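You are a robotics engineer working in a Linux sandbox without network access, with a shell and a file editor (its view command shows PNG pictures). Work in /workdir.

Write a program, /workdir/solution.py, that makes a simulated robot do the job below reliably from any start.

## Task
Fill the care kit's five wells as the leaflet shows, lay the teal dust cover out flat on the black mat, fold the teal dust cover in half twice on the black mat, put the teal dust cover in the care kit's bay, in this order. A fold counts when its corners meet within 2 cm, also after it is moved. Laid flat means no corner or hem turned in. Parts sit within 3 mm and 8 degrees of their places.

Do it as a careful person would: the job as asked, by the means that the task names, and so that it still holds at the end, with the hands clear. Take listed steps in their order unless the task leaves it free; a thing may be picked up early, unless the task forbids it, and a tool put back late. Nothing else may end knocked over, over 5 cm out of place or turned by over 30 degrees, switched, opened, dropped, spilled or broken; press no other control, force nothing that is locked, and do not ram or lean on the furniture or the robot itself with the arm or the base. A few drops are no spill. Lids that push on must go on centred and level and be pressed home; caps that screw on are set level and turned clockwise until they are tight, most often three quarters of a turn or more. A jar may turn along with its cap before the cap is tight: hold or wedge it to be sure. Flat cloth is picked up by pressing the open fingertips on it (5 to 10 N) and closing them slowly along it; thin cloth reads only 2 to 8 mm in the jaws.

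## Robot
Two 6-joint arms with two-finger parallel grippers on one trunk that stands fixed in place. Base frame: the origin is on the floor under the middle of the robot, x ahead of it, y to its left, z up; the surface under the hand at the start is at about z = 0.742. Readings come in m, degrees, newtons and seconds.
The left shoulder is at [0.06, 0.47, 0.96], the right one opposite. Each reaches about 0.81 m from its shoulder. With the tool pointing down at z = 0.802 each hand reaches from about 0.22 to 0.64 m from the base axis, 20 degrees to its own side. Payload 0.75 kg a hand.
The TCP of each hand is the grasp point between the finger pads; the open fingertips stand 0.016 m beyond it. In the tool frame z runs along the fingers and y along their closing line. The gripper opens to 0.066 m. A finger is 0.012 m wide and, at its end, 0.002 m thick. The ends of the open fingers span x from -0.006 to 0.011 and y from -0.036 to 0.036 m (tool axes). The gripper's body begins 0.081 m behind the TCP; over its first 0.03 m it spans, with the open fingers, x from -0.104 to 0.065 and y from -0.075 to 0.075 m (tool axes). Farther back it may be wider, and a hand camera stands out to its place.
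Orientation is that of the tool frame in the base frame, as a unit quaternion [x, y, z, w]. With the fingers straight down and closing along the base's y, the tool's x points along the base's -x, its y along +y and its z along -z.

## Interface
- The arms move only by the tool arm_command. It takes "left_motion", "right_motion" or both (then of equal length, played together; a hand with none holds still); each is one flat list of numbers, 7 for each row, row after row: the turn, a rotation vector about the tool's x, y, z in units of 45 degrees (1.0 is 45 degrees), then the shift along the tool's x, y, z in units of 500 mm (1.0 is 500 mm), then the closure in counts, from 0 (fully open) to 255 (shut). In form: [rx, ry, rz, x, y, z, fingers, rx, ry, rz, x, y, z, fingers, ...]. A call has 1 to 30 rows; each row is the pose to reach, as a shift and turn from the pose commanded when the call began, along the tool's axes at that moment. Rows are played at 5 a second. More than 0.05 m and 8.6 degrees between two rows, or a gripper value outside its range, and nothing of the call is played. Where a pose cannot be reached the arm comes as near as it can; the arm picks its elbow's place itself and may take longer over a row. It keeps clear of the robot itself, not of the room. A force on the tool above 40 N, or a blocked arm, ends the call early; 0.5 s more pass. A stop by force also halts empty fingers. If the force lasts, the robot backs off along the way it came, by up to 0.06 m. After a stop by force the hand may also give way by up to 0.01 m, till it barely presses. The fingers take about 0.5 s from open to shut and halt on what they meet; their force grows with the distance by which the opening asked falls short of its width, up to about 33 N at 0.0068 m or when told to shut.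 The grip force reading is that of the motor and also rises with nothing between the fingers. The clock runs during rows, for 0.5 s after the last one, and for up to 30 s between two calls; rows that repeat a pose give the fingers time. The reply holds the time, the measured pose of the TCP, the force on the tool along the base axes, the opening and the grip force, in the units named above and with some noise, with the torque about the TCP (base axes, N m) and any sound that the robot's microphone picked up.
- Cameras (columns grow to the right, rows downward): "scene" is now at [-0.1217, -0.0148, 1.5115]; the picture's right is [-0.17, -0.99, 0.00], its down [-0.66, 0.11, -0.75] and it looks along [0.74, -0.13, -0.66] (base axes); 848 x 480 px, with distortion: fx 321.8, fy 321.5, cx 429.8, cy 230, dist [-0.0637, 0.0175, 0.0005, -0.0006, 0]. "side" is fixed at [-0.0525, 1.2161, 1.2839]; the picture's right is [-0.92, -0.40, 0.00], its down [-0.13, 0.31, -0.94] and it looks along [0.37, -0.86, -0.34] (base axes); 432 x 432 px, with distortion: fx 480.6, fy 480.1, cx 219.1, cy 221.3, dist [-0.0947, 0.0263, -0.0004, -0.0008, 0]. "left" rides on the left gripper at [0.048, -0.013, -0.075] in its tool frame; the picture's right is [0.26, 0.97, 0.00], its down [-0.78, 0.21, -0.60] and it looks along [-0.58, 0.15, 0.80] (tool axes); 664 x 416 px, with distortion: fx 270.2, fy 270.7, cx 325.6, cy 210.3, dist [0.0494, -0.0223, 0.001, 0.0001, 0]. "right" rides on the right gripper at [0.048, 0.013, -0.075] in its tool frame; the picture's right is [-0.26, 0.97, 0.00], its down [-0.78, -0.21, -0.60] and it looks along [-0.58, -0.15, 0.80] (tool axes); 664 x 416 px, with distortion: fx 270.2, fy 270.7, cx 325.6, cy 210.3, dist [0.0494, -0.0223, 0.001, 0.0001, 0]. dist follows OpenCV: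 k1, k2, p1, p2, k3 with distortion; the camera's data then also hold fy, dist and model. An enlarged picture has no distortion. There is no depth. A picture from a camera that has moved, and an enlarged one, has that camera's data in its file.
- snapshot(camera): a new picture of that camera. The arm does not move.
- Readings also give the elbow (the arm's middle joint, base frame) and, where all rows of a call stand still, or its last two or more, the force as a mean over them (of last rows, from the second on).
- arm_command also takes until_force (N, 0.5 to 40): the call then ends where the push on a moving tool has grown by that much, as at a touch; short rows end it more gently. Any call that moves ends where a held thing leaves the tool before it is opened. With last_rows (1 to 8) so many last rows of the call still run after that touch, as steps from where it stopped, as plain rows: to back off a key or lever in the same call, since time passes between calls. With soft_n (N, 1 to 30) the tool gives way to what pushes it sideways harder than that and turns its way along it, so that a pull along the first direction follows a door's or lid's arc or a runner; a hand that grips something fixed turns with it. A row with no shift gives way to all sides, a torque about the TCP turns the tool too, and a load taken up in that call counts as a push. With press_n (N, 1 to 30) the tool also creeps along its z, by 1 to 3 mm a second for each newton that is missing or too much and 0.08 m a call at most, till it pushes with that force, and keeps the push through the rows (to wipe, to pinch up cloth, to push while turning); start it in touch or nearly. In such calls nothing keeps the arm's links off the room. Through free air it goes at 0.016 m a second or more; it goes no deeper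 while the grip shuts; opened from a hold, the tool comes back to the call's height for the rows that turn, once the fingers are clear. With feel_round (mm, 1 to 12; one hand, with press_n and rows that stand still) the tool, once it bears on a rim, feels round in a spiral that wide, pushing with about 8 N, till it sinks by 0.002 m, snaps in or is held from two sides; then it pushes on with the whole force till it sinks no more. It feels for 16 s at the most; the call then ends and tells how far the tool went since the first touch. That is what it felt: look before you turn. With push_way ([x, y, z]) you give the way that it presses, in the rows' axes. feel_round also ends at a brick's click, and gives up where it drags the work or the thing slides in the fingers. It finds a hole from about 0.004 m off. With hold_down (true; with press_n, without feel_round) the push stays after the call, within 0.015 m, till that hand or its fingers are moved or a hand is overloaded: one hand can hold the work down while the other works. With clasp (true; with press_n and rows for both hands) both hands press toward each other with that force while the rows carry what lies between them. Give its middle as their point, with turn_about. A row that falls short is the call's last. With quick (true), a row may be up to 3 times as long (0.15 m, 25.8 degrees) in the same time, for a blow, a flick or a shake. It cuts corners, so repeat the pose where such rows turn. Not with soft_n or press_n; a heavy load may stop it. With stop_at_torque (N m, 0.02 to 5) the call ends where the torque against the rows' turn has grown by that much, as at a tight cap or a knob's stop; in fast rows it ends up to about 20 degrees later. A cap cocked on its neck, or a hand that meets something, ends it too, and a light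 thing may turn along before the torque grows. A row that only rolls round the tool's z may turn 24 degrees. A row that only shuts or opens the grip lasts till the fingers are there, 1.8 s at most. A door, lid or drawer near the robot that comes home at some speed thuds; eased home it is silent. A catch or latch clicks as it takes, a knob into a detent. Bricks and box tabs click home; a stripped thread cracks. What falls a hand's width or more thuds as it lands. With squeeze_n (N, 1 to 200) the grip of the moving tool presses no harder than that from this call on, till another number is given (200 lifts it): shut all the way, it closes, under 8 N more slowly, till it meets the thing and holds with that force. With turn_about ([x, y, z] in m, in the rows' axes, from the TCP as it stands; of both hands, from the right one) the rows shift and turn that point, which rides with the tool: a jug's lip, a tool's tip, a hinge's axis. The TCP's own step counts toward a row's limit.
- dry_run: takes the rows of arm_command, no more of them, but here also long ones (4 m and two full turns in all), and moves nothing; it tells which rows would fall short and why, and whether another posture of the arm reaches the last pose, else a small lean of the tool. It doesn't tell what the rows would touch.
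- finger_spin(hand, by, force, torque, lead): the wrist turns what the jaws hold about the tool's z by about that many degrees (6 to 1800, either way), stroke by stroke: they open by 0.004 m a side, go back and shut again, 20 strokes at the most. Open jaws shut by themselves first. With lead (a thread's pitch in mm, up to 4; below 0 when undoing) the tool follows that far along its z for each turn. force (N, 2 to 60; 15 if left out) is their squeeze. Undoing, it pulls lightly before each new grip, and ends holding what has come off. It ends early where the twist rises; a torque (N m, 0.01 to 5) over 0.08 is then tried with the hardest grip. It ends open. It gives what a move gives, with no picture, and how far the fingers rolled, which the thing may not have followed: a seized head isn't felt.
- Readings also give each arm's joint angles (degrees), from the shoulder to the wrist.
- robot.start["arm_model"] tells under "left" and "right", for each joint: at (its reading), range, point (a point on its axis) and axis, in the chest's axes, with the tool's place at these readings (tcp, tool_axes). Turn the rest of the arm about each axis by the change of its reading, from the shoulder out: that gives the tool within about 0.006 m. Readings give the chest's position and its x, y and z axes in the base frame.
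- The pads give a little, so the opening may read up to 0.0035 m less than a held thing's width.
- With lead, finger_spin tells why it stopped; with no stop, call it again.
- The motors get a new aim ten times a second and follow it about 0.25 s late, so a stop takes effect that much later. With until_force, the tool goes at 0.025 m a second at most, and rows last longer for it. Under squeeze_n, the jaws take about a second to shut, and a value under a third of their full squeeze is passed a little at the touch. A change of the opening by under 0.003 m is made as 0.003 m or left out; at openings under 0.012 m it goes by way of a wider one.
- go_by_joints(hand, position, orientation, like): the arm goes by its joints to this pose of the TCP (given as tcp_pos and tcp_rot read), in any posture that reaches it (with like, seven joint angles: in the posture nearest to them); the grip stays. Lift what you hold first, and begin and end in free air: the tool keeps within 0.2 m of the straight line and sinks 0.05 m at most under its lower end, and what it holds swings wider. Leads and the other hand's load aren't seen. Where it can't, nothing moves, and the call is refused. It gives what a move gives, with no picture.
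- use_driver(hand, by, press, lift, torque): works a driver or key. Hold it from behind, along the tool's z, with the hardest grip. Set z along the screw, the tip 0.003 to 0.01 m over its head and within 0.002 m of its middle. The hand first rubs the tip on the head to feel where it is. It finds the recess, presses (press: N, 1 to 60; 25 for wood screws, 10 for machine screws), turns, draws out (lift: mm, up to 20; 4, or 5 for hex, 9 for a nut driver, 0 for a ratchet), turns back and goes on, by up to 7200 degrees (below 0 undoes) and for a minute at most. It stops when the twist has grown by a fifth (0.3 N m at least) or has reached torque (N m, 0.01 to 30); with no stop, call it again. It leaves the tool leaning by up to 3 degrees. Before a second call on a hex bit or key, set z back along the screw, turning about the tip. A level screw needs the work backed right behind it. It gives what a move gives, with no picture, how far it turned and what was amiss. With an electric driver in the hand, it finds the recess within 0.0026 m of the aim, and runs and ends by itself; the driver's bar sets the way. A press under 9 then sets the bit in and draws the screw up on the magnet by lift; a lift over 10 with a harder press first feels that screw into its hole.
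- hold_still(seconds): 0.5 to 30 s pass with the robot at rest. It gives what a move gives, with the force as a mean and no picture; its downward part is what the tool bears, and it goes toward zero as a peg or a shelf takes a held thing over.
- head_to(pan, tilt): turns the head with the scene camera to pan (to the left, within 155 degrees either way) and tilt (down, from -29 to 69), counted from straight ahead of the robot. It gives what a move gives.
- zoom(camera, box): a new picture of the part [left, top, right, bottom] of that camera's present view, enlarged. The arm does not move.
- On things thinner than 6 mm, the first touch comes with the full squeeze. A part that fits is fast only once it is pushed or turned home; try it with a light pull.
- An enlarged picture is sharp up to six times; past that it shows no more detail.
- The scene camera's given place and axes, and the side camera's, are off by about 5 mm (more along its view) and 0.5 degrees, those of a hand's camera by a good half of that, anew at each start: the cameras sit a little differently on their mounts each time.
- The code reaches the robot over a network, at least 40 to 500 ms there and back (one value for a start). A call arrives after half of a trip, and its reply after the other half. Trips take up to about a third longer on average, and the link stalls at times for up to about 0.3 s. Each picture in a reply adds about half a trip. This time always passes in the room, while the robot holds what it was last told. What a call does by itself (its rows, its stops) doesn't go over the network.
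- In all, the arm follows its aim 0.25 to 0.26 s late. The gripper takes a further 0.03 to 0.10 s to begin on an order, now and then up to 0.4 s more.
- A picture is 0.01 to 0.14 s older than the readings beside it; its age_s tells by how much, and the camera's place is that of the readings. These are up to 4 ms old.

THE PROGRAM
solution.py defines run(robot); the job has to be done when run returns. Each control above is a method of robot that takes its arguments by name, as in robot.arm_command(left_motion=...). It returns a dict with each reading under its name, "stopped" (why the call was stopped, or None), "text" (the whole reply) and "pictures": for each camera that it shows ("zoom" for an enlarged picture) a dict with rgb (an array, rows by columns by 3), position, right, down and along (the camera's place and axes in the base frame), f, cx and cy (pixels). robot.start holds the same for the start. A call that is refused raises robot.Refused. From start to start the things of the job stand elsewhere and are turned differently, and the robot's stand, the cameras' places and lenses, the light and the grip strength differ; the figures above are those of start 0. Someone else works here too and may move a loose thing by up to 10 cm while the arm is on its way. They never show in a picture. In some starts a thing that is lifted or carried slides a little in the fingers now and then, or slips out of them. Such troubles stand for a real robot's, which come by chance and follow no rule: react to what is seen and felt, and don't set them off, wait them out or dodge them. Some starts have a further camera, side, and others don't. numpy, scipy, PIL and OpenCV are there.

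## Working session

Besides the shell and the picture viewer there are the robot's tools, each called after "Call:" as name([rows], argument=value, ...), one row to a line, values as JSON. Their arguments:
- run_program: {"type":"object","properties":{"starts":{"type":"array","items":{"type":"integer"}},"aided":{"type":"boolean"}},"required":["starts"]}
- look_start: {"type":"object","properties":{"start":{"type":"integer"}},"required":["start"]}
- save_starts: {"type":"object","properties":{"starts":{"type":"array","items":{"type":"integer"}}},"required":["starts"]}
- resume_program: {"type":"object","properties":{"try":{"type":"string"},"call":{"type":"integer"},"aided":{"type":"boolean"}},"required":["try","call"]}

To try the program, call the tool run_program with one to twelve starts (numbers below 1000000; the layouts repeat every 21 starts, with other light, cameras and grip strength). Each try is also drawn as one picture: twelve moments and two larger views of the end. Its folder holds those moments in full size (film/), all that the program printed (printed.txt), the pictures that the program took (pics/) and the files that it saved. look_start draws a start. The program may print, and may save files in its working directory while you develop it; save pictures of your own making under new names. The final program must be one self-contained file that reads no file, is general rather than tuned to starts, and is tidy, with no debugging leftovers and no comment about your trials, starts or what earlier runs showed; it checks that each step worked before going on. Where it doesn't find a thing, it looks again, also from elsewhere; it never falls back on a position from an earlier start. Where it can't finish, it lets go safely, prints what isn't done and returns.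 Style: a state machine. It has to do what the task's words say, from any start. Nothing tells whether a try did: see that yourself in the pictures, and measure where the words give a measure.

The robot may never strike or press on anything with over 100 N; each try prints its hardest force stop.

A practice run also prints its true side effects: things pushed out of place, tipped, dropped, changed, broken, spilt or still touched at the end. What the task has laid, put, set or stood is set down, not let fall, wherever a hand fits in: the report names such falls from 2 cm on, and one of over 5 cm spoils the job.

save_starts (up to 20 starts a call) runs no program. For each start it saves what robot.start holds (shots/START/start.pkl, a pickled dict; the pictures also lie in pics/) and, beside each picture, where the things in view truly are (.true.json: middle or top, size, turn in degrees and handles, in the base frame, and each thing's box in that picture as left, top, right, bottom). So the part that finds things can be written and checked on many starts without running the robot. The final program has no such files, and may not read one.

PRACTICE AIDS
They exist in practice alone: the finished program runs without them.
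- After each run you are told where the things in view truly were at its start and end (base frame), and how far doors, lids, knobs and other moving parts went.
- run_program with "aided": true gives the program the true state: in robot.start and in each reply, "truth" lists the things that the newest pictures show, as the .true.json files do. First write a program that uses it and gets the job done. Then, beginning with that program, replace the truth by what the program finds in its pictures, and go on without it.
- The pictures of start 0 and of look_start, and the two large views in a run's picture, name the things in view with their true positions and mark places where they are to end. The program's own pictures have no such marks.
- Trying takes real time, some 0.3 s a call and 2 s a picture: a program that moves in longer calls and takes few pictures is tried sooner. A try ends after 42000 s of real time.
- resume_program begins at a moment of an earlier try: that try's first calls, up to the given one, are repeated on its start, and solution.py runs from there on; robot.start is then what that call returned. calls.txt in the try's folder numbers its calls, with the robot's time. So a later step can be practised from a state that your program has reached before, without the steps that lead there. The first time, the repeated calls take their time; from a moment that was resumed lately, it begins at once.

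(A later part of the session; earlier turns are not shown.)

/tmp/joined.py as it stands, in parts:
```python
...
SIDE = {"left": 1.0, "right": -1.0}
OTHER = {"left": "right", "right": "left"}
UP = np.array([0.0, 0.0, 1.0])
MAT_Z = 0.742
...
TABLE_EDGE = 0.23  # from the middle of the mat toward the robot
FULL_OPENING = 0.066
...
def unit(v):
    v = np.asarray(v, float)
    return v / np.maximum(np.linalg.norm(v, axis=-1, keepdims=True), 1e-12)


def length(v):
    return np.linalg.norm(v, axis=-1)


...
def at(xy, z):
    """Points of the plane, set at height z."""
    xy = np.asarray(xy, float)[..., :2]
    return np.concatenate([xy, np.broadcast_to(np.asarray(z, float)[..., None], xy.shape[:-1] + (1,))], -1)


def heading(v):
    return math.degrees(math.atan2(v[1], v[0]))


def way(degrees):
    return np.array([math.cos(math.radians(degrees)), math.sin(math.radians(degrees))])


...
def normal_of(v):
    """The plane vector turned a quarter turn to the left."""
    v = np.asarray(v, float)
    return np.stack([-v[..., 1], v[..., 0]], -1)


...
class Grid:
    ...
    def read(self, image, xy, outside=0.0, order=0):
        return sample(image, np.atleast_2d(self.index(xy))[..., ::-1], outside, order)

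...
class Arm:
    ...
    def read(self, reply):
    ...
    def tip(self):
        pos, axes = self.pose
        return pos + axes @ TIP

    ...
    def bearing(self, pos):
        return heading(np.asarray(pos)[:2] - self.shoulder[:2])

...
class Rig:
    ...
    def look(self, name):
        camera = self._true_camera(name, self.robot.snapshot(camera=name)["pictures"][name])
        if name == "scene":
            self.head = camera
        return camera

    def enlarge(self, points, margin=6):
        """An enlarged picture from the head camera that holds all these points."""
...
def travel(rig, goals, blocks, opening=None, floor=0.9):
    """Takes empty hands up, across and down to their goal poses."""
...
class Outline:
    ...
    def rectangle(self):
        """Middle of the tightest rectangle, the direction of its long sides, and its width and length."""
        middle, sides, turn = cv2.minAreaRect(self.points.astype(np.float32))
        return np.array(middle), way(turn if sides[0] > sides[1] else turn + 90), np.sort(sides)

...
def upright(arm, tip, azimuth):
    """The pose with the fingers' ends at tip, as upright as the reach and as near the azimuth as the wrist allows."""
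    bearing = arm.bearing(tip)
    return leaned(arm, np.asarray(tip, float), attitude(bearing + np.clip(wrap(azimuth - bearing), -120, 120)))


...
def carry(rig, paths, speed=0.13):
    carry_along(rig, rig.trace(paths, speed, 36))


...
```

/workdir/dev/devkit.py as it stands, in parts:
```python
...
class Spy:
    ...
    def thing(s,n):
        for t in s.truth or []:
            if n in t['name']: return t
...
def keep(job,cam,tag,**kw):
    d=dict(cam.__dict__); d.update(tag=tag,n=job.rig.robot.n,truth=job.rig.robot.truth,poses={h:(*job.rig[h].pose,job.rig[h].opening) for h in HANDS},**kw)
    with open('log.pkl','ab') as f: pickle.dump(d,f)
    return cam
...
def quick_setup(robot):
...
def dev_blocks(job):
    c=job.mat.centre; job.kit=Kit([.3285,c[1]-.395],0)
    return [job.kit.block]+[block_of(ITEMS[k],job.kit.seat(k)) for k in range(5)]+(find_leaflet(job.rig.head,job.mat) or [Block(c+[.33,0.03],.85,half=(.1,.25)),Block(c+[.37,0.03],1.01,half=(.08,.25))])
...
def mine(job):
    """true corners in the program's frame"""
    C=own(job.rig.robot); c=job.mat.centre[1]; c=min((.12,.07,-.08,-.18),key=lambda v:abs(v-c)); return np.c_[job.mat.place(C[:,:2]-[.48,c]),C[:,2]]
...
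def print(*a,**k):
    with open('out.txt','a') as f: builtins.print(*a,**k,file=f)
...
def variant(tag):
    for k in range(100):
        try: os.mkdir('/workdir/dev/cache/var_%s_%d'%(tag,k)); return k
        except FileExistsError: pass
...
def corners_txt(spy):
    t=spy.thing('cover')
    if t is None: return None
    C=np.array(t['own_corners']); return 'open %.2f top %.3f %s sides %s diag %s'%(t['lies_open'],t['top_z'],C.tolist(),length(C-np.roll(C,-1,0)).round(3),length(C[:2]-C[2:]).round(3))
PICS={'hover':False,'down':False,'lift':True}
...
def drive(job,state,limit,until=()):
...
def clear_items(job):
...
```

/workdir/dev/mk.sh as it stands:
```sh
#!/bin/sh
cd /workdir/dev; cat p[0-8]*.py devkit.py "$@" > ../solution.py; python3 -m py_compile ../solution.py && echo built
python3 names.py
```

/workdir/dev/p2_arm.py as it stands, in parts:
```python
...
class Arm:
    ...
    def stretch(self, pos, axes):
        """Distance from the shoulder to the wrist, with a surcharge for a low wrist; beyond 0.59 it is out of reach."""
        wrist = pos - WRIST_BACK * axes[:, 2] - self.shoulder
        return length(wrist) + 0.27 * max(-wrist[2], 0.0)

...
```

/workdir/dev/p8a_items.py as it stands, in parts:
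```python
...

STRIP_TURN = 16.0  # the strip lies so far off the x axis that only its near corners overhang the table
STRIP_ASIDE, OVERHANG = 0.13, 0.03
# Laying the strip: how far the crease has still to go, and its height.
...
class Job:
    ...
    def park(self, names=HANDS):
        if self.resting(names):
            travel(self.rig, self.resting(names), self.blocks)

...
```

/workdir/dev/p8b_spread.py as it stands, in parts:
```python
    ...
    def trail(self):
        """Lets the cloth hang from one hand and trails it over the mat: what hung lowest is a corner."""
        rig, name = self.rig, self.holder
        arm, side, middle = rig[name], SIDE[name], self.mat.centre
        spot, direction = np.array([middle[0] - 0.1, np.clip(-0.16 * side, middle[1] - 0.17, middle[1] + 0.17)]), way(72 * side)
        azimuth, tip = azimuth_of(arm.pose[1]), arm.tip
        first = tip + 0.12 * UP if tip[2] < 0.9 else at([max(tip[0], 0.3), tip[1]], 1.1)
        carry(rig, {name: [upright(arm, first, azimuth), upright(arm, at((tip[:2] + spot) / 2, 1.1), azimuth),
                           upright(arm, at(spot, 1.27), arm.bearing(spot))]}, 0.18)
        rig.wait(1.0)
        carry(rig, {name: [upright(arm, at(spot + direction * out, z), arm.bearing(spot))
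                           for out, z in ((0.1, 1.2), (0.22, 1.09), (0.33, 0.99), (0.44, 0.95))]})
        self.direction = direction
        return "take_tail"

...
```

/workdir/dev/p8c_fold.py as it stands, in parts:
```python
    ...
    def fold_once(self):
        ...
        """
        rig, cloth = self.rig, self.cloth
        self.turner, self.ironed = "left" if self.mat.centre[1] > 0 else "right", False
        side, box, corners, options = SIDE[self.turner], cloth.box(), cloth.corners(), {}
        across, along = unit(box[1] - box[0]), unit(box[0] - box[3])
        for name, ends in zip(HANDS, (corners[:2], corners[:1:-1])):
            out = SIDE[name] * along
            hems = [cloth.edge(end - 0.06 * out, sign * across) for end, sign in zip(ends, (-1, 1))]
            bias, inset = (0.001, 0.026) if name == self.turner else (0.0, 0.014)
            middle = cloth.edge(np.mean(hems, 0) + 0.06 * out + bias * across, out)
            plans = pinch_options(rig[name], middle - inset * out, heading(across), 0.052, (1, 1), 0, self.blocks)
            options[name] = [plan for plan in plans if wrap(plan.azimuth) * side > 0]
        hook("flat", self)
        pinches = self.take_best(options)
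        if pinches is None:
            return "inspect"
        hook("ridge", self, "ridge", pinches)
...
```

```bash
cd /workdir/dev; sed -i 's/        wrist = pos - WRIST_BACK \* axes\[:, 2\] - self.shoulder$/        wrist = pos - WRIST_BACK * axes[:, 2] - self.shoulder - self.fit[9:12]/' p2_arm.py; grep -n "self.fit\[9:12\]" p2_arm.py; (python3 mock47.py "[6,7,0,12,13]" "STRIP_TURN,STRIP_ASIDE=16,.115" > /tmp/a.txt & python3 mock47.py "[6,7,0,12,13]" "STRIP_TURN,STRIP_ASIDE=26,.045" > /tmp/b.txt; wait); cat /tmp/a.txt /tmp/b.txt
```

```text
108:        wrist = pos - WRIST_BACK * axes[:, 2] - self.shoulder - self.fit[9:12]
===== 6 0.12 [0.4734 0.1097]
   fold_once t33 g20 b100 l str 0.586 q5 0.48 ln 40 r str 0.584 q5 0.96 ln 30
   fold_twice t67 g-26 b29 l str 0.402 q5 0.42 ln 45 r str 0.587 q5 0.26 ln 57
   stow t111 g42 b100 l str 0.414 q5 0.80 ln 25 r str 0.582 q5 0.43 ln 53
===== 7 -0.08 [ 0.4825 -0.0912]
   fold_once t33 g1 b100 l str 0.583 q5 0.95 ln 26 r str 0.588 q5 0.28 ln 50
   fold_twice t67 g3 b29 l str 0.588 q5 0.47 ln 45 r str 0.421 q5 0.42 ln 45
   stow t103 g59 b100 l str 0.585 q5 0.69 ln 44 r str 0.493 q5 0.52 ln 25
===== 0 0.12 [0.4804 0.1259]
   fold_once t33 g16 b100 l str 0.587 q5 0.40 ln 44 r str 0.584 q5 0.97 ln 26
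   fold_twice t66 g0 b29 l str 0.410 q5 0.42 ln 45 r str 0.587 q5 0.45 ln 47
   stow t110 g43 b100 l str 0.408 q5 0.81 ln 25 r str 0.581 q5 0.68 ln 45
===== 12 -0.08 [ 0.4773 -0.084 ]
   fold_once t33 g15 b100 l str 0.583 q5 0.94 ln 28 r str 0.586 q5 0.36 ln 44
   fold_twice t67 g3 b29 l str 0.588 q5 0.44 ln 45 r str 0.408 q5 0.39 ln 45
   stow t103 g67 b100 l str 0.585 q5 0.66 ln 44 r str 0.485 q5 0.71 ln 25
===== 13 0.12 [0.4837 0.123 ]
   fold_once t33 g15 b100 l str 0.586 q5 0.34 ln 46 r str 0.583 q5 0.95 ln 28
   fold_twice t66 g0 b29 l str 0.412 q5 0.42 ln 45 r str 0.586 q5 0.41 ln 47
   stow t110 g42 b100 l str 0.411 q5 0.82 ln 25 r str 0.583 q5 0.64 ln 45
===== 6 0.12 [0.4734 0.1097]
   fold_once t33 g19 b100 l str 0.587 q5 0.53 ln 38 r str 0.583 q5 0.87 ln 12
   fold_twice t67 g-9 b10 l str 0.400 q5 0.28 ln 45 r str 0.588 q5 0.36 ln 51
   stow t109 g41 b100 l str 0.414 q5 0.74 ln 25 r str 0.584 q5 0.60 ln 48
===== 7 -0.08 [ 0.4825 -0.0912]
   fold_once t33 g11 b100 l str 0.582 q5 0.85 ln 8 r str 0.587 q5 0.32 ln 48
   fold_twice t66 g11 b10 l str 0.586 q5 0.53 ln 44 r str 0.421 q5 0.28 ln 45
   stow t102 g66 b100 l str 0.583 q5 0.75 ln 44 r str 0.544 q5 0.79 ln 25
===== 0 0.12 [0.4804 0.1259]
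   fold_once t33 g19 b100 l str 0.586 q5 0.45 ln 42 r str 0.583 q5 0.86 ln 8
   fold_twice t66 g11 b10 l str 0.410 q5 0.27 ln 45 r str 0.588 q5 0.55 ln 44
   stow t109 g41 b100 l str 0.408 q5 0.76 ln 25 r str 0.584 q5 0.67 ln 44
===== 12 -0.08 [ 0.4773 -0.084 ]
   fold_once t33 g21 b100 l str 0.582 q5 0.82 ln 10 r str 0.585 q5 0.41 ln 42
   fold_twice t66 g11 b10 l str 0.586 q5 0.50 ln 44 r str 0.409 q5 0.25 ln 45
   stow t103 g66 b100 l str 0.583 q5 0.72 ln 44 r str 0.531 q5 0.73 ln 25
===== 13 0.12 [0.4837 0.123 ]
   fold_once t33 g18 b100 l str 0.587 q5 0.44 ln 42 r str 0.582 q5 0.84 ln 10
   fold_twice t66 g11 b10 l str 0.411 q5 0.28 ln 45 r str 0.587 q5 0.52 ln 44
   stow t109 g41 b100 l str 0.410 q5 0.76 ln 25 r str 0.583 q5 0.66 ln 44
```

```bash
cd /workdir/dev; sed -i 's/^STRIP_TURN = 16.0/STRIP_TURN = 18.0/; s/^STRIP_ASIDE, OVERHANG = 0.13, 0.03/STRIP_ASIDE, OVERHANG, FAR_INSET = 0.1, 0.03, 0.026/' p8a_items.py; sed -i 's/bias, inset = (0.001, 0.026) if/bias, inset = (0.001, FAR_INSET) if/' p8c_fold.py
python3 - <<'E'
s=open('/workdir/dev/p8b_spread.py').read()
old='''        first = tip + 0.12 * UP if tip[2] < 0.9 else at([max(tip[0], 0.3), tip[1]], 1.1)
        carry(rig, {name: [upright(arm, first, azimuth), upright(arm, at((tip[:2] + spot) / 2, 1.1), azimuth),
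                           upright(arm, at(spot, 1.27), arm.bearing(spot))]}, 0.18)
'''
new='''        place = arm.shoulder[:2] + way(arm.bearing(tip)) * np.clip(length(tip[:2] - arm.shoulder[:2]), 0.36, 0.66)
        carry(rig, {name: [upright(arm, at((tip[:2] + place) / 2, max(tip[2], 0.88)), azimuth), upright(arm, at(place, 1.03), azimuth),
                           upright(arm, at((place + spot) / 2, 1.16), azimuth), upright(arm, at(spot, 1.27), arm.bearing(spot))]}, 0.18)
'''
assert old in s; open('/workdir/dev/p8b_spread.py','w').write(s.replace(old,new))
E
cat > hooksx.py <<'E'
_hook=hook
def hook(*a):
    try: hook1(*a)
    except Trouble as e: print('hook',e)
    except Exception:
        import traceback; print(traceback.format_exc())
def seen(job): return job.rig.robot.thing('cover') is not None
def four(job,origin=None,F=None):
    """top near, bottom near, top far, bottom far in the strip's frame"""
    C=mine(job)[job.order]; F=np.array([job.along,job.out]) if F is None else F; o=C[:,:2].mean(0) if origin is None else origin[:2]
    return (np.c_[(C[:,:2]-o)@F.T,C[:,2]-MAT_Z]*1e3).round().astype(int)
def ws(job): return [round(job.rig[h].opening*1e3,1) for h in (OTHER[job.turner],job.turner)]
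def ctx(job): return dict(along=job.along,out=job.out,tail=job.tail,turner=job.turner,mat=(job.mat.centre,job.mat.turn),C=mine(job)[job.order] if seen(job) and hasattr(job,'order') else None)
def hook1(kind,*a):
    job=JOB; rig=job.rig
    if kind=='flat':
        C=mine(job); o=[int(np.argmax(C[:,:2]@v)) for v in ((-1,1),(1,1),(1,-1),(-1,-1))]
        job.order=[o[3],o[2],o[0],o[1]] if job.turner=='left' else [o[0],o[1],o[3],o[2]]
        print('F flat z',((C[job.order,2]-MAT_Z)*1e3).round().astype(int),'sides',(length(C[o]-np.roll(C[o],-1,0))*1e3).round().astype(int))
    elif kind=='ridge':
        _,tag,P=a; m=(rig['left'].tip+rig['right'].tip)/2
        keep(job,rig.enlarge(np.array([m+[dx,dy,dz] for dx in(-.17,.17) for dy in(-.26,.26) for dz in(0,MAT_Z-m[2])])),tag,**ctx(job))
        C=mine(job)[job.order]; T=[rig[h].tip for h in (OTHER[job.turner],job.turner)]; e=unit((T[1]-T[0])[:2]); n=normal_of(e); n=n*np.sign(n[0])
        print('F %-6s'%tag,'across',[round((C[i,:2]-T[i//2][:2])@n*1e3) for i in range(4)],'along',[round((C[i,:2]-T[i//2][:2])@e*1e3) for i in range(4)],'z',((C[:,2]-MAT_Z)*1e3).round().astype(int),ws(job),[(P[h].tilt) for h in (OTHER[job.turner],job.turner)])
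    elif kind=='pairs':
        tag=a[1]
        if tag=='strip': keep(job,rig.enlarge(at([[.2,-.2],[.2,.2],[.72,-.3],[.72,.3]]*np.array([1,.7])+[0,.1*SIDE[job.turner]],MAT_Z)),'strip',**ctx(job))
        else: rig.look('scene')
        R=four(job); print('F %-7s near'%tag,R[0]-R[1],'far',R[2]-R[3],'z',R[:,2],ws(job))
    elif kind=='corner':
        _,cam,tag,near,c=a; keep(job,cam,tag,corner=c,**ctx(job)); print('F %-7s'%tag,four(job,c).tolist(),'-guess',((c-near)@np.array([job.along,job.out]).T*1e3).round())
    elif kind=='eye':
        _,h,tag=a; keep(job,rig.look(h),tag,**ctx(job)); print('F %-7s'%tag,four(job,rig[h].tip)[:2].tolist(),'tip',((rig[h].tip-[job.mat.centre[0]-TABLE_EDGE,0,MAT_Z])*1e3)[::2].round(),ws(job))
    elif kind=='both':
        _,h,tag=a; tip=rig[h].tip
        if tag=='top': pts=np.array([t+[dx,dy,dz] for t in(tip,rig[OTHER[h]].tip) for dx in(-.05,.05) for dy in(-.06,.06) for dz in(-.12,.02)])
        else: pts=np.array([tip+[dx,dy,dz] for dx in(-.08,.08) for dy in(-.1,.1) for dz in(-.02,.03)])
        keep(job,rig.enlarge(pts),tag+'H',**ctx(job)); keep(job,rig.look(h),tag,**ctx(job)); print('F %-7s'%tag,four(job,tip).tolist(),ws(job))
    elif kind=='stack':
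        tag=a[1]
        if tag=='laid': keep(job,rig.look('right'),'laid')
        C=mine(job); c=C.mean(0); F=None if tag=='mat' else np.array([[0,1],[-SIDE[job.turner],0]]); gap=length(C[:,None]-C[None]).max()
        print('F %-7s'%tag,four(job,None,F).tolist(),'GAP %.0f'%(gap*1e3),'' if tag=='mat' else 'from bay %s'%((c[:2]-job.kit.bay)*1e3).round())
        if gap<.08 and tag!='laid':
            keep(job,rig.enlarge(at(c[:2]+[[-.07,-.09],[.05,.09],[-.07,.09],[.05,-.09]],MAT_Z)),'stack'+tag,**ctx(job))
            h=job.turner if tag=='mat' else 'right'; out=unit(job.along+job.out) if tag=='mat' else unit(np.array([-SIDE[job.turner],1.]))
            if tag=='mat': 
                travel(rig,{h:upright(rig[h],at(c[:2]+.02*out,MAT_Z+.07),heading(-out))},job.blocks,FULL_OPENING,.85); keep(job,rig.look(h),'close',**ctx(job)); job.park()
    elif kind=='stroke':
        _,S,tag=a
        for n,s in S.items():
            if tag=='down': print('  STROKE',n,s.corner,'out %.0f az %.0f tilt %d steep %.0f'%(heading(s.out),s.azimuth,s.tilt,np.degrees(s.steepest)))
            if tag=='shut': keep(job,rig.look(n),'scoop'); print('    shut tip',((rig[n].tip-at(s.pin,MAT_Z))*1e3).round(1),'w %.1f'%(rig[n].opening*1e3),four(job).tolist())
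    elif kind=='see':
        _,cam,tag=a; keep(job,cam,tag,**ctx(job)); print('SEE',tag,rig.robot.n,corners_txt(rig.robot),'area',job.cloth and round(job.cloth.area,4))
        if tag=='packet': print('   rect',job.cloth.rectangle())
    else: _hook(kind,*a)
E
cat > exp47.py <<'E'
def run(robot):
    global JOB,FAR_INSET,STRIP_ASIDE
    spy,job,rig=quick_setup(robot); JOB=job; PICS.clear()
    V=((.026,.1),(.05,.085)); k=variant('r97')
    job.blocks=dev_blocks(job); clear_items(job); limit=spy.t+600; state='inspect'
    while spy.t<limit and state:
        FAR_INSET,STRIP_ASIDE=V[k%2]; k+=1; print('CYCLE',FAR_INSET)
        if drive(job,state,limit+60,('fold_once',))!='fold_once': return
        state=drive(job,'fold_once',limit+250,('recover','inspect'))
        if state is None:
            job.tail=mine(job)[:,:2].mean(0); state='unfold'
E
./mk.sh hooksx.py exp47.py; python3 mock47.py "[6,7]" "FAR_INSET,STRIP_ASIDE=.05,.085"; python3 mock47.py "[6,7]" "pass"
```

```text
built
undefined []
===== 6 0.12 [0.4734 0.1097]
   fold_once t33 g34 b100 l str 0.586 q5 0.53 ln 38 r str 0.584 q5 0.92 ln 24
   fold_twice t66 g-4 b25 l str 0.405 q5 0.37 ln 45 r str 0.586 q5 0.39 ln 49
   stow t109 g43 b100 l str 0.414 q5 0.78 ln 25 r str 0.584 q5 0.64 ln 45
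===== 7 -0.08 [ 0.4825 -0.0912]
   fold_once t33 g11 b100 l str 0.585 q5 0.89 ln 18 r str 0.588 q5 0.32 ln 48
   fold_twice t66 g17 b25 l str 0.587 q5 0.57 ln 41 r str 0.425 q5 0.37 ln 45
   stow t102 g66 b100 l str 0.583 q5 0.80 ln 41 r str 0.521 q5 0.83 ln 25
===== 6 0.12 [0.4734 0.1097]
   fold_once t33 g20 b100 l str 0.587 q5 0.48 ln 40 r str 0.584 q5 0.96 ln 26
   fold_twice t67 g-20 b25 l str 0.398 q5 0.39 ln 45 r str 0.588 q5 0.29 ln 55
   stow t110 g43 b100 l str 0.414 q5 0.79 ln 25 r str 0.583 q5 0.50 ln 51
===== 7 -0.08 [ 0.4825 -0.0912]
   fold_once t33 g2 b100 l str 0.584 q5 0.93 ln 22 r str 0.588 q5 0.28 ln 50
   fold_twice t66 g6 b25 l str 0.588 q5 0.50 ln 45 r str 0.418 q5 0.39 ln 45
   stow t102 g67 b100 l str 0.581 q5 0.70 ln 45 r str 0.509 q5 0.83 ln 25
```

Call:
run_program(starts=[0,2,3,4,6,7,9,10,12,13,16,1], aided=true)

```text
start 0: the program ran to its end; ended at 712 s after 282 calls; force stops 0; side effects: none; picture: runs/097_start0/film.png
truly, at the start (base frame, m): small grease tub middle [0.309, 0.429, 0.764], turned 64.0 degrees; oil dropper bottle middle [0.455, 0.404, 0.789], turned -153.0 degrees; spare tap tube middle [0.472, 0.466, 0.784], turned -106.0 degrees; push grease gun middle [0.605, 0.455, 0.789], turned 47.0 degrees; fuse vial middle [0.557, 0.459, 0.768], turned -100.0 degrees; teal dust cover middle [0.506, 0.051, 0.767], its own corners [[0.529, 0.1, 0.743], [0.612, 0.043, 0.744], [0.464, 0.088, 0.779], [0.361, 0.024, 0.743]], 18% lying open; black mat top [0.48, 0.12, 0.742], turned -90.0 degrees; care kit's bay top [0.515, -0.275, 0.744], turned -90.0 degrees; care kit case middle [0.482, -0.275, 0.757], turned -90.0 degrees
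truly, at the end (base frame, m): small grease tub middle [0.328, 0.593, 0.764], turned 63.0 degrees; oil dropper bottle middle [0.455, 0.58, 0.789], turned -154.0 degrees; spare tap tube middle [0.519, 0.61, 0.751], turned 177.0 degrees; push grease gun middle [0.602, 0.626, 0.754], turned 10.0 degrees; fuse vial middle [0.571, 0.506, 0.748], turned -20.0 degrees; teal dust cover middle [0.483, 0.141, 0.746], its own corners [[0.551, 0.412, 0.75], [0.322, 0.233, 0.743], [0.531, -0.099, 0.743], [0.349, 0.042, 0.756]], 57% lying open; black mat top [0.48, 0.12, 0.742], turned -90.0 degrees; care kit's bay top [0.515, -0.275, 0.744], turned -90.0 degrees; care kit case middle [0.482, -0.275, 0.757], turned -90.0 degrees; care kit leaflet middle [0.797, 0.247, 0.873], turned -87.0 degrees

start 2: the program ran to its end; ended at 730 s after 266 calls; force stops 0; side effects: kit cover is still touched; picture: runs/097_start2/film.png
truly, at the start (base frame, m): small grease tub middle [0.314, 0.096, 0.764], turned -86.0 degrees; oil dropper bottle middle [0.376, 0.255, 0.789], turned -178.0 degrees; spare tap tube middle [0.378, 0.164, 0.784], turned -102.0 degrees; push grease gun middle [0.469, 0.33, 0.789], turned 18.0 degrees; fuse vial middle [0.549, 0.128, 0.768], turned 152.0 degrees; teal dust cover middle [0.489, -0.123, 0.767], its own corners [[0.524, -0.077, 0.743], [0.592, -0.155, 0.743], [0.504, -0.099, 0.806], [0.324, -0.089, 0.743]], 21% lying open; black mat top [0.48, -0.18, 0.742], turned -90.0 degrees; care kit's bay top [0.515, -0.575, 0.744], turned -90.0 degrees; care kit case middle [0.482, -0.575, 0.757], turned -90.0 degrees; care kit leaflet middle [0.801, -0.129, 0.873], turned -92.0 degrees
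truly, at the end (base frame, m): small grease tub middle [0.325, 0.292, 0.764], turned -82.0 degrees; oil dropper bottle middle [0.365, 0.293, 0.789], turned -174.0 degrees; spare tap tube middle [0.397, 0.274, 0.75], turned -72.0 degrees; push grease gun middle [0.469, 0.33, 0.789], turned 18.0 degrees; fuse vial middle [0.459, 0.289, 0.748], turned -34.0 degrees; teal dust cover middle [0.449, -0.085, 0.745], its own corners [[0.634, -0.217, 0.743], [0.629, -0.219, 0.744], [0.246, -0.056, 0.743], [0.227, -0.081, 0.729]], 49% lying open; black mat top [0.48, -0.18, 0.742], turned -90.0 degrees; care kit's bay top [0.515, -0.575, 0.744], turned -90.0 degrees

start 3: the program ran to its end; ended at 706 s after 268 calls; force stops 0; side effects: kit cover is still touched; picture: runs/097_start3/film.png
truly, at the start (base frame, m): small grease tub middle [0.44, 0.466, 0.764], turned 74.0 degrees; oil dropper bottle middle [0.327, 0.223, 0.789], turned 61.0 degrees; spare tap tube middle [0.359, 0.294, 0.784], turned -77.0 degrees; push grease gun middle [0.532, 0.251, 0.789], turned 36.0 degrees; fuse vial middle [0.407, 0.275, 0.768], turned -98.0 degrees; teal dust cover middle [0.46, -0.152, 0.767], its own corners [[0.502, -0.112, 0.743], [0.579, -0.156, 0.743], [0.43, -0.1, 0.767], [0.304, -0.143, 0.743]], 20% lying open; black mat top [0.48, -0.08, 0.742], turned -90.0 degrees; care kit's bay top [0.515, -0.475, 0.744], turned -90.0 degrees
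truly, at the end (base frame, m): small grease tub middle [0.44, 0.466, 0.764], turned 74.0 degrees; oil dropper bottle middle [0.332, 0.374, 0.789], turned 62.0 degrees; spare tap tube middle [0.358, 0.415, 0.751], turned 1.0 degrees; push grease gun middle [0.544, 0.418, 0.754], turned -12.0 degrees; fuse vial middle [0.409, 0.336, 0.748], turned 177.0 degrees; teal dust cover middle [0.48, 0.004, 0.752], its own corners [[0.441, 0.137, 0.786], [0.461, 0.222, 0.779], [0.3, -0.143, 0.777], [0.579, -0.231, 0.755]], 60% lying open; black mat top [0.48, -0.08, 0.742], turned -90.0 degrees; care kit's bay top [0.515, -0.475, 0.744], turned -90.0 degrees; care kit case middle [0.482, -0.475, 0.757], turned -90.0 degrees; care kit leaflet middle [0.795, 0.004, 0.873], turned -91.0 degrees

start 4: the program ran to its end; ended at 699 s after 240 calls; force stops 0; side effects: none; picture: runs/097_start4/film.png
truly, at the start (base frame, m): small grease tub middle [0.618, 0.352, 0.764], turned -72.0 degrees; oil dropper bottle middle [0.356, 0.219, 0.789], turned 28.0 degrees; spare tap tube middle [0.398, 0.281, 0.784], turned -112.0 degrees; push grease gun middle [0.501, 0.252, 0.789], turned -107.0 degrees; fuse vial middle [0.628, 0.201, 0.768], turned 5.0 degrees; teal dust cover middle [0.516, -0.122, 0.766], its own corners [[0.553, -0.078, 0.743], [0.619, -0.152, 0.745], [0.474, -0.091, 0.777], [0.375, -0.097, 0.743]], 18% lying open; black mat top [0.48, -0.08, 0.742], turned -90.0 degrees; care kit's bay top [0.515, -0.475, 0.744], turned -90.0 degrees
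truly, at the end (base frame, m): small grease tub middle [0.62, 0.398, 0.764], turned -85.0 degrees; oil dropper bottle middle [0.248, 0.399, 0.756], turned 19.0 degrees; spare tap tube middle [0.48, 0.496, 0.751], turned -155.0 degrees; push grease gun middle [0.511, 0.421, 0.754], turned -3.0 degrees; fuse vial middle [0.633, 0.253, 0.748], turned -8.0 degrees; teal dust cover middle [0.5, -0.048, 0.746], its own corners [[0.579, -0.316, 0.743], [0.37, -0.127, 0.765], [0.574, 0.218, 0.758], [0.368, 0.022, 0.76]], 56% lying open; black mat top [0.48, -0.08, 0.742], turned -90.0 degrees; care kit's bay top [0.515, -0.475, 0.744], turned -90.0 degrees; care kit case middle [0.482, -0.475, 0.757], turned -90.0 degrees; care kit leaflet middle [0.805, -0.076, 0.873], turned -93.0 degrees

start 6: the program ran to its end; ended at 301 s after 133 calls; force stops 0; side effects: kit cover is still touched; picture: runs/097_start6/film.png
truly, at the start (base frame, m): small grease tub middle [0.476, 0.448, 0.764], turned -158.0 degrees; oil dropper bottle middle [0.375, 0.445, 0.789], turned -63.0 degrees; spare tap tube middle [0.349, 0.532, 0.784], turned -112.0 degrees; push grease gun middle [0.523, 0.556, 0.789], turned 86.0 degrees; fuse vial middle [0.319, 0.467, 0.768], turned -177.0 degrees; teal dust cover middle [0.497, 0.111, 0.766], its own corners [[0.535, 0.154, 0.743], [0.608, 0.08, 0.745], [0.532, 0.127, 0.809], [0.351, 0.154, 0.743]], 18% lying open; black mat top [0.48, 0.12, 0.742], turned -90.0 degrees; care kit's bay top [0.515, -0.275, 0.744], turned -90.0 degrees; care kit case middle [0.482, -0.275, 0.757], turned -90.0 degrees
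truly, at the end (base frame, m): small grease tub middle [0.48, 0.597, 0.764], turned -158.0 degrees; oil dropper bottle middle [0.38, 0.576, 0.789], turned -83.0 degrees; spare tap tube middle [0.342, 0.586, 0.751], turned 169.0 degrees; push grease gun middle [0.523, 0.556, 0.789], turned 86.0 degrees; fuse vial middle [0.286, 0.492, 0.748], turned 14.0 degrees; teal dust cover middle [0.4, 0.177, 1.068], its own corners [[0.379, 0.173, 1.141], [0.338, 0.175, 1.161], [0.433, 0.194, 0.851], [0.411, 0.193, 0.849]], 9% lying open; care kit's bay top [0.515, -0.275, 0.744], turned -90.0 degrees

start 7: the program ran to its end; ended at 720 s after 289 calls; force stops 0; side effects: none; picture: runs/097_start7/film.png
truly, at the start (base frame, m): small grease tub middle [0.591, 0.244, 0.764], turned 158.0 degrees; oil dropper bottle middle [0.414, 0.217, 0.789], turned 64.0 degrees; spare tap tube middle [0.351, 0.285, 0.784], turned -68.0 degrees; push grease gun middle [0.313, 0.41, 0.789], turned -29.0 degrees; fuse vial middle [0.497, 0.24, 0.768], turned -158.0 degrees; teal dust cover middle [0.519, -0.112, 0.766], its own corners [[0.556, -0.065, 0.743], [0.642, -0.102, 0.743], [0.504, -0.048, 0.783], [0.359, -0.099, 0.743]], 20% lying open; black mat top [0.48, -0.08, 0.742], turned -90.0 degrees; care kit's bay top [0.515, -0.475, 0.744], turned -90.0 degrees
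truly, at the end (base frame, m): small grease tub middle [0.602, 0.291, 0.765], turned 171.0 degrees; oil dropper bottle middle [0.411, 0.377, 0.789], turned 66.0 degrees; spare tap tube middle [0.478, 0.356, 0.751], turned -4.0 degrees; push grease gun middle [0.313, 0.41, 0.789], turned -29.0 degrees; fuse vial middle [0.578, 0.226, 0.748], turned -146.0 degrees; teal dust cover middle [0.5, -0.002, 0.751], its own corners [[0.494, 0.07, 0.776], [0.493, 0.079, 0.759], [0.585, -0.216, 0.743], [0.31, -0.135, 0.743]], 47% lying open; black mat top [0.48, -0.08, 0.742], turned -90.0 degrees; care kit's bay top [0.515, -0.475, 0.744], turned -90.0 degrees; care kit leaflet middle [0.842, -0.039, 0.873], turned -101.0 degrees; care kit case middle [0.482, -0.475, 0.757], turned -90.0 degrees

start 9: the program ran to its end; ended at 707 s after 260 calls; force stops 0; side effects: kit cover is still touched; picture: runs/097_start9/film.png
truly, at the start (base frame, m): small grease tub middle [0.562, 0.521, 0.764], turned -133.0 degrees; oil dropper bottle middle [0.638, 0.433, 0.789], turned -114.0 degrees; spare tap tube middle [0.364, 0.471, 0.784], turned -114.0 degrees; push grease gun middle [0.297, 0.509, 0.789], turned -42.0 degrees; fuse vial middle [0.58, 0.452, 0.768], turned -174.0 degrees; teal dust cover middle [0.523, 0.168, 0.766], its own corners [[0.565, 0.214, 0.743], [0.634, 0.138, 0.743], [0.53, 0.21, 0.81], [0.359, 0.206, 0.743]], 21% lying open; black mat top [0.48, 0.12, 0.742], turned -90.0 degrees; care kit's bay top [0.515, -0.275, 0.744], turned -90.0 degrees; care kit case middle [0.482, -0.275, 0.757], turned -90.0 degrees
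truly, at the end (base frame, m): small grease tub middle [0.562, 0.599, 0.764], turned -129.0 degrees; oil dropper bottle middle [0.64, 0.581, 0.789], turned -127.0 degrees; spare tap tube middle [0.329, 0.556, 0.751], turned -17.0 degrees; push grease gun middle [0.308, 0.596, 0.754], turned -9.0 degrees; fuse vial middle [0.584, 0.492, 0.748], turned 175.0 degrees; teal dust cover middle [0.456, 0.168, 0.751], its own corners [[0.526, -0.092, 0.743], [0.315, 0.076, 0.778], [0.566, 0.406, 0.756], [0.331, 0.262, 0.743]], 52% lying open; black mat top [0.48, 0.12, 0.742], turned -90.0 degrees; care kit's bay top [0.515, -0.275, 0.744], turned -90.0 degrees; care kit case middle [0.482, -0.275, 0.757], turned -90.0 degrees

start 10: the program ran to its end; ended at 703 s after 242 calls; force stops 0; side effects: kit cover is still touched; picture: runs/097_start10/film.png
truly, at the start (base frame, m): small grease tub middle [0.395, 0.421, 0.764], turned -59.0 degrees; oil dropper bottle middle [0.548, 0.208, 0.789], turned -84.0 degrees; spare tap tube middle [0.321, 0.266, 0.784], turned -54.0 degrees; push grease gun middle [0.402, 0.249, 0.789], turned 126.0 degrees; fuse vial middle [0.3, 0.203, 0.768], turned -14.0 degrees; teal dust cover middle [0.534, -0.094, 0.767], its own corners [[0.539, -0.053, 0.748], [0.649, -0.088, 0.743], [0.49, -0.056, 0.779], [0.368, -0.116, 0.743]], 20% lying open; black mat top [0.48, -0.08, 0.742], turned -90.0 degrees; care kit's bay top [0.515, -0.475, 0.744], turned -90.0 degrees; care kit case middle [0.482, -0.475, 0.757], turned -90.0 degrees
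truly, at the end (base frame, m): small grease tub middle [0.397, 0.422, 0.764], turned -62.0 degrees; oil dropper bottle middle [0.545, 0.436, 0.757], turned -174.0 degrees; spare tap tube middle [0.301, 0.405, 0.751], turned 155.0 degrees; push grease gun middle [0.405, 0.38, 0.789], turned 128.0 degrees; fuse vial middle [0.307, 0.298, 0.748], turned -8.0 degrees; teal dust cover middle [0.492, -0.149, 0.797], its own corners [[0.508, -0.349, 0.958], [0.544, -0.23, 0.743], [0.466, 0.108, 0.748], [0.441, -0.14, 0.743]], 30% lying open; black mat top [0.48, -0.08, 0.742], turned -90.0 degrees; care kit's bay top [0.515, -0.475, 0.744], turned -90.0 degrees; care kit case middle [0.482, -0.475, 0.757], turned -90.0 degrees

start 12: the program ran to its end; ended at 700 s after 265 calls; force stops 0; side effects: kit cover is still touched; picture: runs/097_start12/film.png
truly, at the start (base frame, m): small grease tub middle [0.497, 0.286, 0.764], turned -96.0 degrees; oil dropper bottle middle [0.426, 0.233, 0.789], turned -78.0 degrees; spare tap tube middle [0.369, 0.347, 0.784], turned -106.0 degrees; push grease gun middle [0.641, 0.233, 0.789], turned -95.0 degrees; fuse vial middle [0.444, 0.296, 0.768], turned 12.0 degrees; teal dust cover middle [0.49, -0.142, 0.766], its own corners [[0.509, -0.081, 0.743], [0.598, -0.139, 0.743], [0.477, -0.097, 0.805], [0.331, -0.162, 0.743]], 20% lying open; black mat top [0.48, -0.08, 0.742], turned -90.0 degrees; care kit's bay top [0.515, -0.475, 0.744], turned -90.0 degrees; care kit case middle [0.482, -0.475, 0.757], turned -90.0 degrees
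truly, at the end (base frame, m): small grease tub middle [0.496, 0.392, 0.764], turned -87.0 degrees; oil dropper bottle middle [0.429, 0.372, 0.789], turned -53.0 degrees; spare tap tube middle [0.369, 0.347, 0.784], turned -106.0 degrees; push grease gun middle [0.551, 0.412, 0.753], turned -30.0 degrees; fuse vial middle [0.46, 0.393, 0.748], turned -1.0 degrees; teal dust cover middle [0.46, -0.128, 0.8], its own corners [[0.463, -0.082, 0.745], [0.39, 0.119, 0.743], [0.465, -0.215, 0.759], [0.511, -0.34, 0.959]], 35% lying open; black mat top [0.48, -0.08, 0.742], turned -90.0 degrees; care kit's bay top [0.515, -0.475, 0.744], turned -90.0 degrees; care kit case middle [0.482, -0.475, 0.757], turned -90.0 degrees; care kit leaflet middle [0.801, -0.114, 0.873], turned -88.0 degrees

start 13: the program ran to its end; ended at 716 s after 305 calls; force stops 0; side effects: kit cover is still touched; picture: runs/097_start13/film.png
truly, at the start (base frame, m): small grease tub middle [0.448, 0.451, 0.764], turned -99.0 degrees; oil dropper bottle middle [0.595, 0.437, 0.789], turned -134.0 degrees; spare tap tube middle [0.376, 0.465, 0.784], turned -88.0 degrees; push grease gun middle [0.296, 0.527, 0.789], turned -120.0 degrees; fuse vial middle [0.546, 0.397, 0.768], turned -160.0 degrees; teal dust cover middle [0.494, 0.182, 0.765], its own corners [[0.528, 0.222, 0.743], [0.587, 0.145, 0.747], [0.503, 0.224, 0.805], [0.339, 0.209, 0.743]], 19% lying open; black mat top [0.48, 0.12, 0.742], turned -90.0 degrees; care kit's bay top [0.515, -0.275, 0.744], turned -90.0 degrees; care kit case middle [0.482, -0.275, 0.757], turned -90.0 degrees
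truly, at the end (base frame, m): small grease tub middle [0.447, 0.593, 0.764], turned -95.0 degrees; oil dropper bottle middle [0.591, 0.58, 0.789], turned -138.0 degrees; spare tap tube middle [0.4, 0.605, 0.751], turned -5.0 degrees; push grease gun middle [0.323, 0.62, 0.754], turned 159.0 degrees; fuse vial middle [0.547, 0.462, 0.748], turned -178.0 degrees; teal dust cover middle [0.529, 0.119, 0.757], its own corners [[0.48, -0.004, 0.793], [0.506, 0.013, 0.775], [0.59, 0.315, 0.779], [0.372, 0.268, 0.752]], 34% lying open; black mat top [0.48, 0.12, 0.742], turned -90.0 degrees; care kit's bay top [0.515, -0.275, 0.744], turned -90.0 degrees; care kit leaflet middle [0.825, 0.293, 0.873], turned -77.0 degrees; care kit case middle [0.482, -0.275, 0.757], turned -90.0 degrees

start 16: the program ran to its end; ended at 711 s after 285 calls; force stops 0; side effects: kit cover is still touched; picture: runs/097_start16/film.png
truly, at the start (base frame, m): small grease tub middle [0.4, 0.208, 0.764], turned 76.0 degrees; oil dropper bottle middle [0.547, 0.224, 0.789], turned -18.0 degrees; spare tap tube middle [0.307, 0.225, 0.784], turned -81.0 degrees; push grease gun middle [0.285, 0.3, 0.789], turned 111.0 degrees; fuse vial middle [0.569, 0.323, 0.768], turned -88.0 degrees; teal dust cover middle [0.501, -0.098, 0.766], its own corners [[0.502, -0.043, 0.743], [0.598, -0.072, 0.749], [0.442, -0.102, 0.78], [0.358, -0.174, 0.743]], 20% lying open; black mat top [0.48, -0.08, 0.742], turned -90.0 degrees; care kit's bay top [0.515, -0.475, 0.744], turned -90.0 degrees
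truly, at the end (base frame, m): small grease tub middle [0.398, 0.392, 0.764], turned 103.0 degrees; oil dropper bottle middle [0.378, 0.463, 0.757], turned -168.0 degrees; spare tap tube middle [0.321, 0.414, 0.751], turned 178.0 degrees; push grease gun middle [0.281, 0.415, 0.754], turned -168.0 degrees; fuse vial middle [0.981, 0.574, 0.748], turned 22.0 degrees; teal dust cover middle [0.505, -0.069, 0.749], its own corners [[0.573, 0.162, 0.754], [0.431, 0.001, 0.798], [0.525, -0.211, 0.772], [0.335, -0.14, 0.761]], 50% lying open; black mat top [0.48, -0.08, 0.742], turned -90.0 degrees; care kit's bay top [0.515, -0.475, 0.744], turned -90.0 degrees; care kit case middle [0.482, -0.475, 0.757], turned -90.0 degrees; care kit leaflet middle [0.801, 0.081, 0.873], turned -87.0 degrees

start 1: the program ran to its end; ended at 692 s after 277 calls; force stops 0; side effects: kit cover is still touched; picture: runs/097_start1/film.png
truly, at the start (base frame, m): small grease tub middle [0.551, 0.331, 0.765], turned -171.0 degrees; oil dropper bottle middle [0.507, 0.396, 0.789], turned 150.0 degrees; spare tap tube middle [0.313, 0.494, 0.784], turned -66.0 degrees; push grease gun middle [0.388, 0.386, 0.789], turned -175.0 degrees; fuse vial middle [0.573, 0.502, 0.768], turned -5.0 degrees; teal dust cover middle [0.497, 0.06, 0.762], its own corners [[0.512, 0.115, 0.743], [0.608, 0.097, 0.743], [0.414, 0.062, 0.754], [0.345, 0.026, 0.743]], 21% lying open; black mat top [0.48, 0.07, 0.742], turned -90.0 degrees; care kit's bay top [0.515, -0.325, 0.744], turned -90.0 degrees; care kit case middle [0.482, -0.325, 0.757], turned -90.0 degrees
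truly, at the end (base frame, m): small grease tub middle [0.547, 0.545, 0.764], turned -162.0 degrees; oil dropper bottle middle [0.507, 0.534, 0.789], turned 134.0 degrees; spare tap tube middle [0.313, 0.494, 0.784], turned -66.0 degrees; push grease gun middle [0.383, 0.57, 0.754], turned -178.0 degrees; fuse vial middle [0.582, 0.522, 0.768], turned -96.0 degrees; teal dust cover middle [0.516, 0.057, 0.758], its own corners [[0.588, -0.184, 0.763], [0.355, -0.015, 0.773], [0.607, 0.282, 0.798], [0.443, 0.043, 0.754]], 44% lying open; black mat top [0.48, 0.07, 0.742], turned -90.0 degrees; care kit's bay top [0.515, -0.325, 0.744], turned -90.0 degrees; care kit leaflet middle [0.819, 0.191, 0.873], turned -93.0 degrees; care kit case middle [0.482, -0.325, 0.757], turned -90.0 degrees
```

```bash
cd /workdir; for s in 0 2 3 4 6 7 9 10 12 13 16 1; do echo "== $s: $(grep -E '^== STATE|TROUBLE|SLIP|Traceback' runs/097_start$s/out.txt | sed -E 's/== STATE ([a-z_]+) [0-9]+ t ([0-9]+)/\1@\2/' | grep -v -E '^(inspect|take_tail|pick_up)' | tr '\n' ' ' | cut -c1-900)"; done
```

```text
== 0: trail@55 lay_out@87 lay_out@137 lay_out@178 smooth@200 fold_once@229 take_corner@263 SLIP the fingers missed the dust cover's corners recover@276 trail@284 lay_out@312 lay_out@368 lay_out@412 smooth@434 fold_once@462 take_corner@498 fold_twice@510 TROUBLE the dust cover does not lie as it should recover@514 trail@522 lay_out@552 lay_out@593 trail@633 lay_out@694 
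== 2: trail@50 lay_out@82 lay_out@130 lay_out@175 lay_out@217 smooth@244 lay_out@295 smooth@321 lay_out@367 trail@413 lay_out@442 lay_out@488 lay_out@537 smooth@566 lay_out@618 smooth@644 fold_once@675 take_corner@710 SLIP the fingers missed the dust cover's corners 
== 3: trail@47 lay_out@75 lay_out@161 lay_out@206 lay_out@250 lay_out@299 smooth@321 fold_once@353 trail@402 lay_out@429 lay_out@466 lay_out@516 smooth@537 fold_once@571 take_corner@604 fold_twice@620 SLIP the load slipped out of the fingers recover@623 trail@631 lay_out@660 
== 4: trail@62 lay_out@94 lay_out@179 smooth@207 fold_once@243 take_corner@284 fold_twice@303 TROUBLE the dust cover does not lie as it should recover@307 trail@316 lay_out@349 lay_out@393 trail@442 lay_out@471 lay_out@516 lay_out@557 lay_out@602 trail@644 lay_out@679 
== 6: trail@46 lay_out@83 lay_out@129 smooth@159 fold_once@194 take_corner@230 SLIP the fingers missed the dust cover's corners recover@245 trail@253 TROUBLE the right hand cannot reach [0.373 0.133 1.248] recover@263 trail@268 TROUBLE the right hand cannot reach [0.362 0.137 1.26 ] recover@268 trail@272 TROUBLE the right hand cannot reach [0.362 0.137 1.26 ] recover@272 trail@276 TROUBLE the right hand cannot reach [0.362 0.137 1.26 ] recover@276 trail@280 TROUBLE the right hand cannot reach [0.362 0.137 1.26 ] recover@280 trail@284 TROUBLE the right hand cannot reach [0.362 0.137 1.259] recover@284 trail@288 TROUBLE the right hand cannot reach [0.363 0.137 1.259] recover@288 trail@292 TROUBLE the right hand cannot reach [0.362 0.137 1.258] recover@292 trail@297 TROUBLE the right hand cannot reach [0.363 0.137 1.258] recover@297 trail@301 TROUBLE the right hand cannot reach [0.363 0.138 1.258
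== 7: trail@51 lay_out@81 lay_out@120 lay_out@191 smooth@215 fold_once@244 take_corner@277 SLIP the fingers missed the dust cover's corners recover@293 trail@302 lay_out@329 lay_out@386 lay_out@434 smooth@458 fold_once@488 take_corner@524 SLIP the fingers missed the dust cover's corners recover@540 trail@549 lay_out@577 trail@632 lay_out@659 
== 9: trail@56 lay_out@85 lay_out@136 lay_out@182 lay_out@223 lay_out@291 trail@332 lay_out@359 lay_out@408 lay_out@448 lay_out@496 lay_out@540 lay_out@593 trail@631 lay_out@663 
== 10: trail@58 lay_out@89 lay_out@153 trail@204 lay_out@246 lay_out@302 lay_out@347 lay_out@400 smooth@424 fold_once@457 take_corner@500 fold_twice@517 TROUBLE the dust cover does not lie as it should recover@521 trail@532 lay_out@568 trail@609 lay_out@647 trail@692 
== 12: trail@54 lay_out@84 lay_out@139 smooth@165 fold_once@196 take_corner@233 fold_twice@252 TROUBLE the dust cover does not lie as it should recover@257 trail@268 lay_out@299 lay_out@357 lay_out@403 lay_out@446 lay_out@489 smooth@512 fold_once@543 take_corner@583 fold_twice@600 TROUBLE the dust cover does not lie as it should recover@604 trail@613 lay_out@644 trail@688 
== 13: trail@51 lay_out@76 lay_out@124 smooth@147 fold_once@177 take_corner@214 SLIP the fingers missed the dust cover's corners recover@226 trail@234 lay_out@266 lay_out@313 trail@350 lay_out@378 lay_out@421 smooth@446 fold_once@475 smooth@505 fold_once@534 take_corner@566 fold_twice@580 SLIP the load slipped out of the fingers recover@584 trail@593 lay_out@621 lay_out@669 
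== 16: trail@52 lay_out@80 lay_out@153 lay_out@191 lay_out@233 trail@282 lay_out@309 lay_out@346 smooth@373 fold_once@405 take_corner@438 SLIP the fingers missed the dust cover's corners recover@453 trail@460 lay_out@488 trail@528 lay_out@555 lay_out@598 trail@635 lay_out@664 
== 1: trail@52 lay_out@84 lay_out@128 smooth@154 fold_once@186 take_corner@219 fold_twice@236 TROUBLE the dust cover does not lie as it should recover@240 trail@250 lay_out@277 lay_out@324 smooth@350 fold_once@382 take_corner@422 fold_twice@438 TROUBLE the dust cover does not lie as it should recover@441 trail@451 lay_out@486 trail@526 lay_out@554 lay_out@605 lay_out@646 
```

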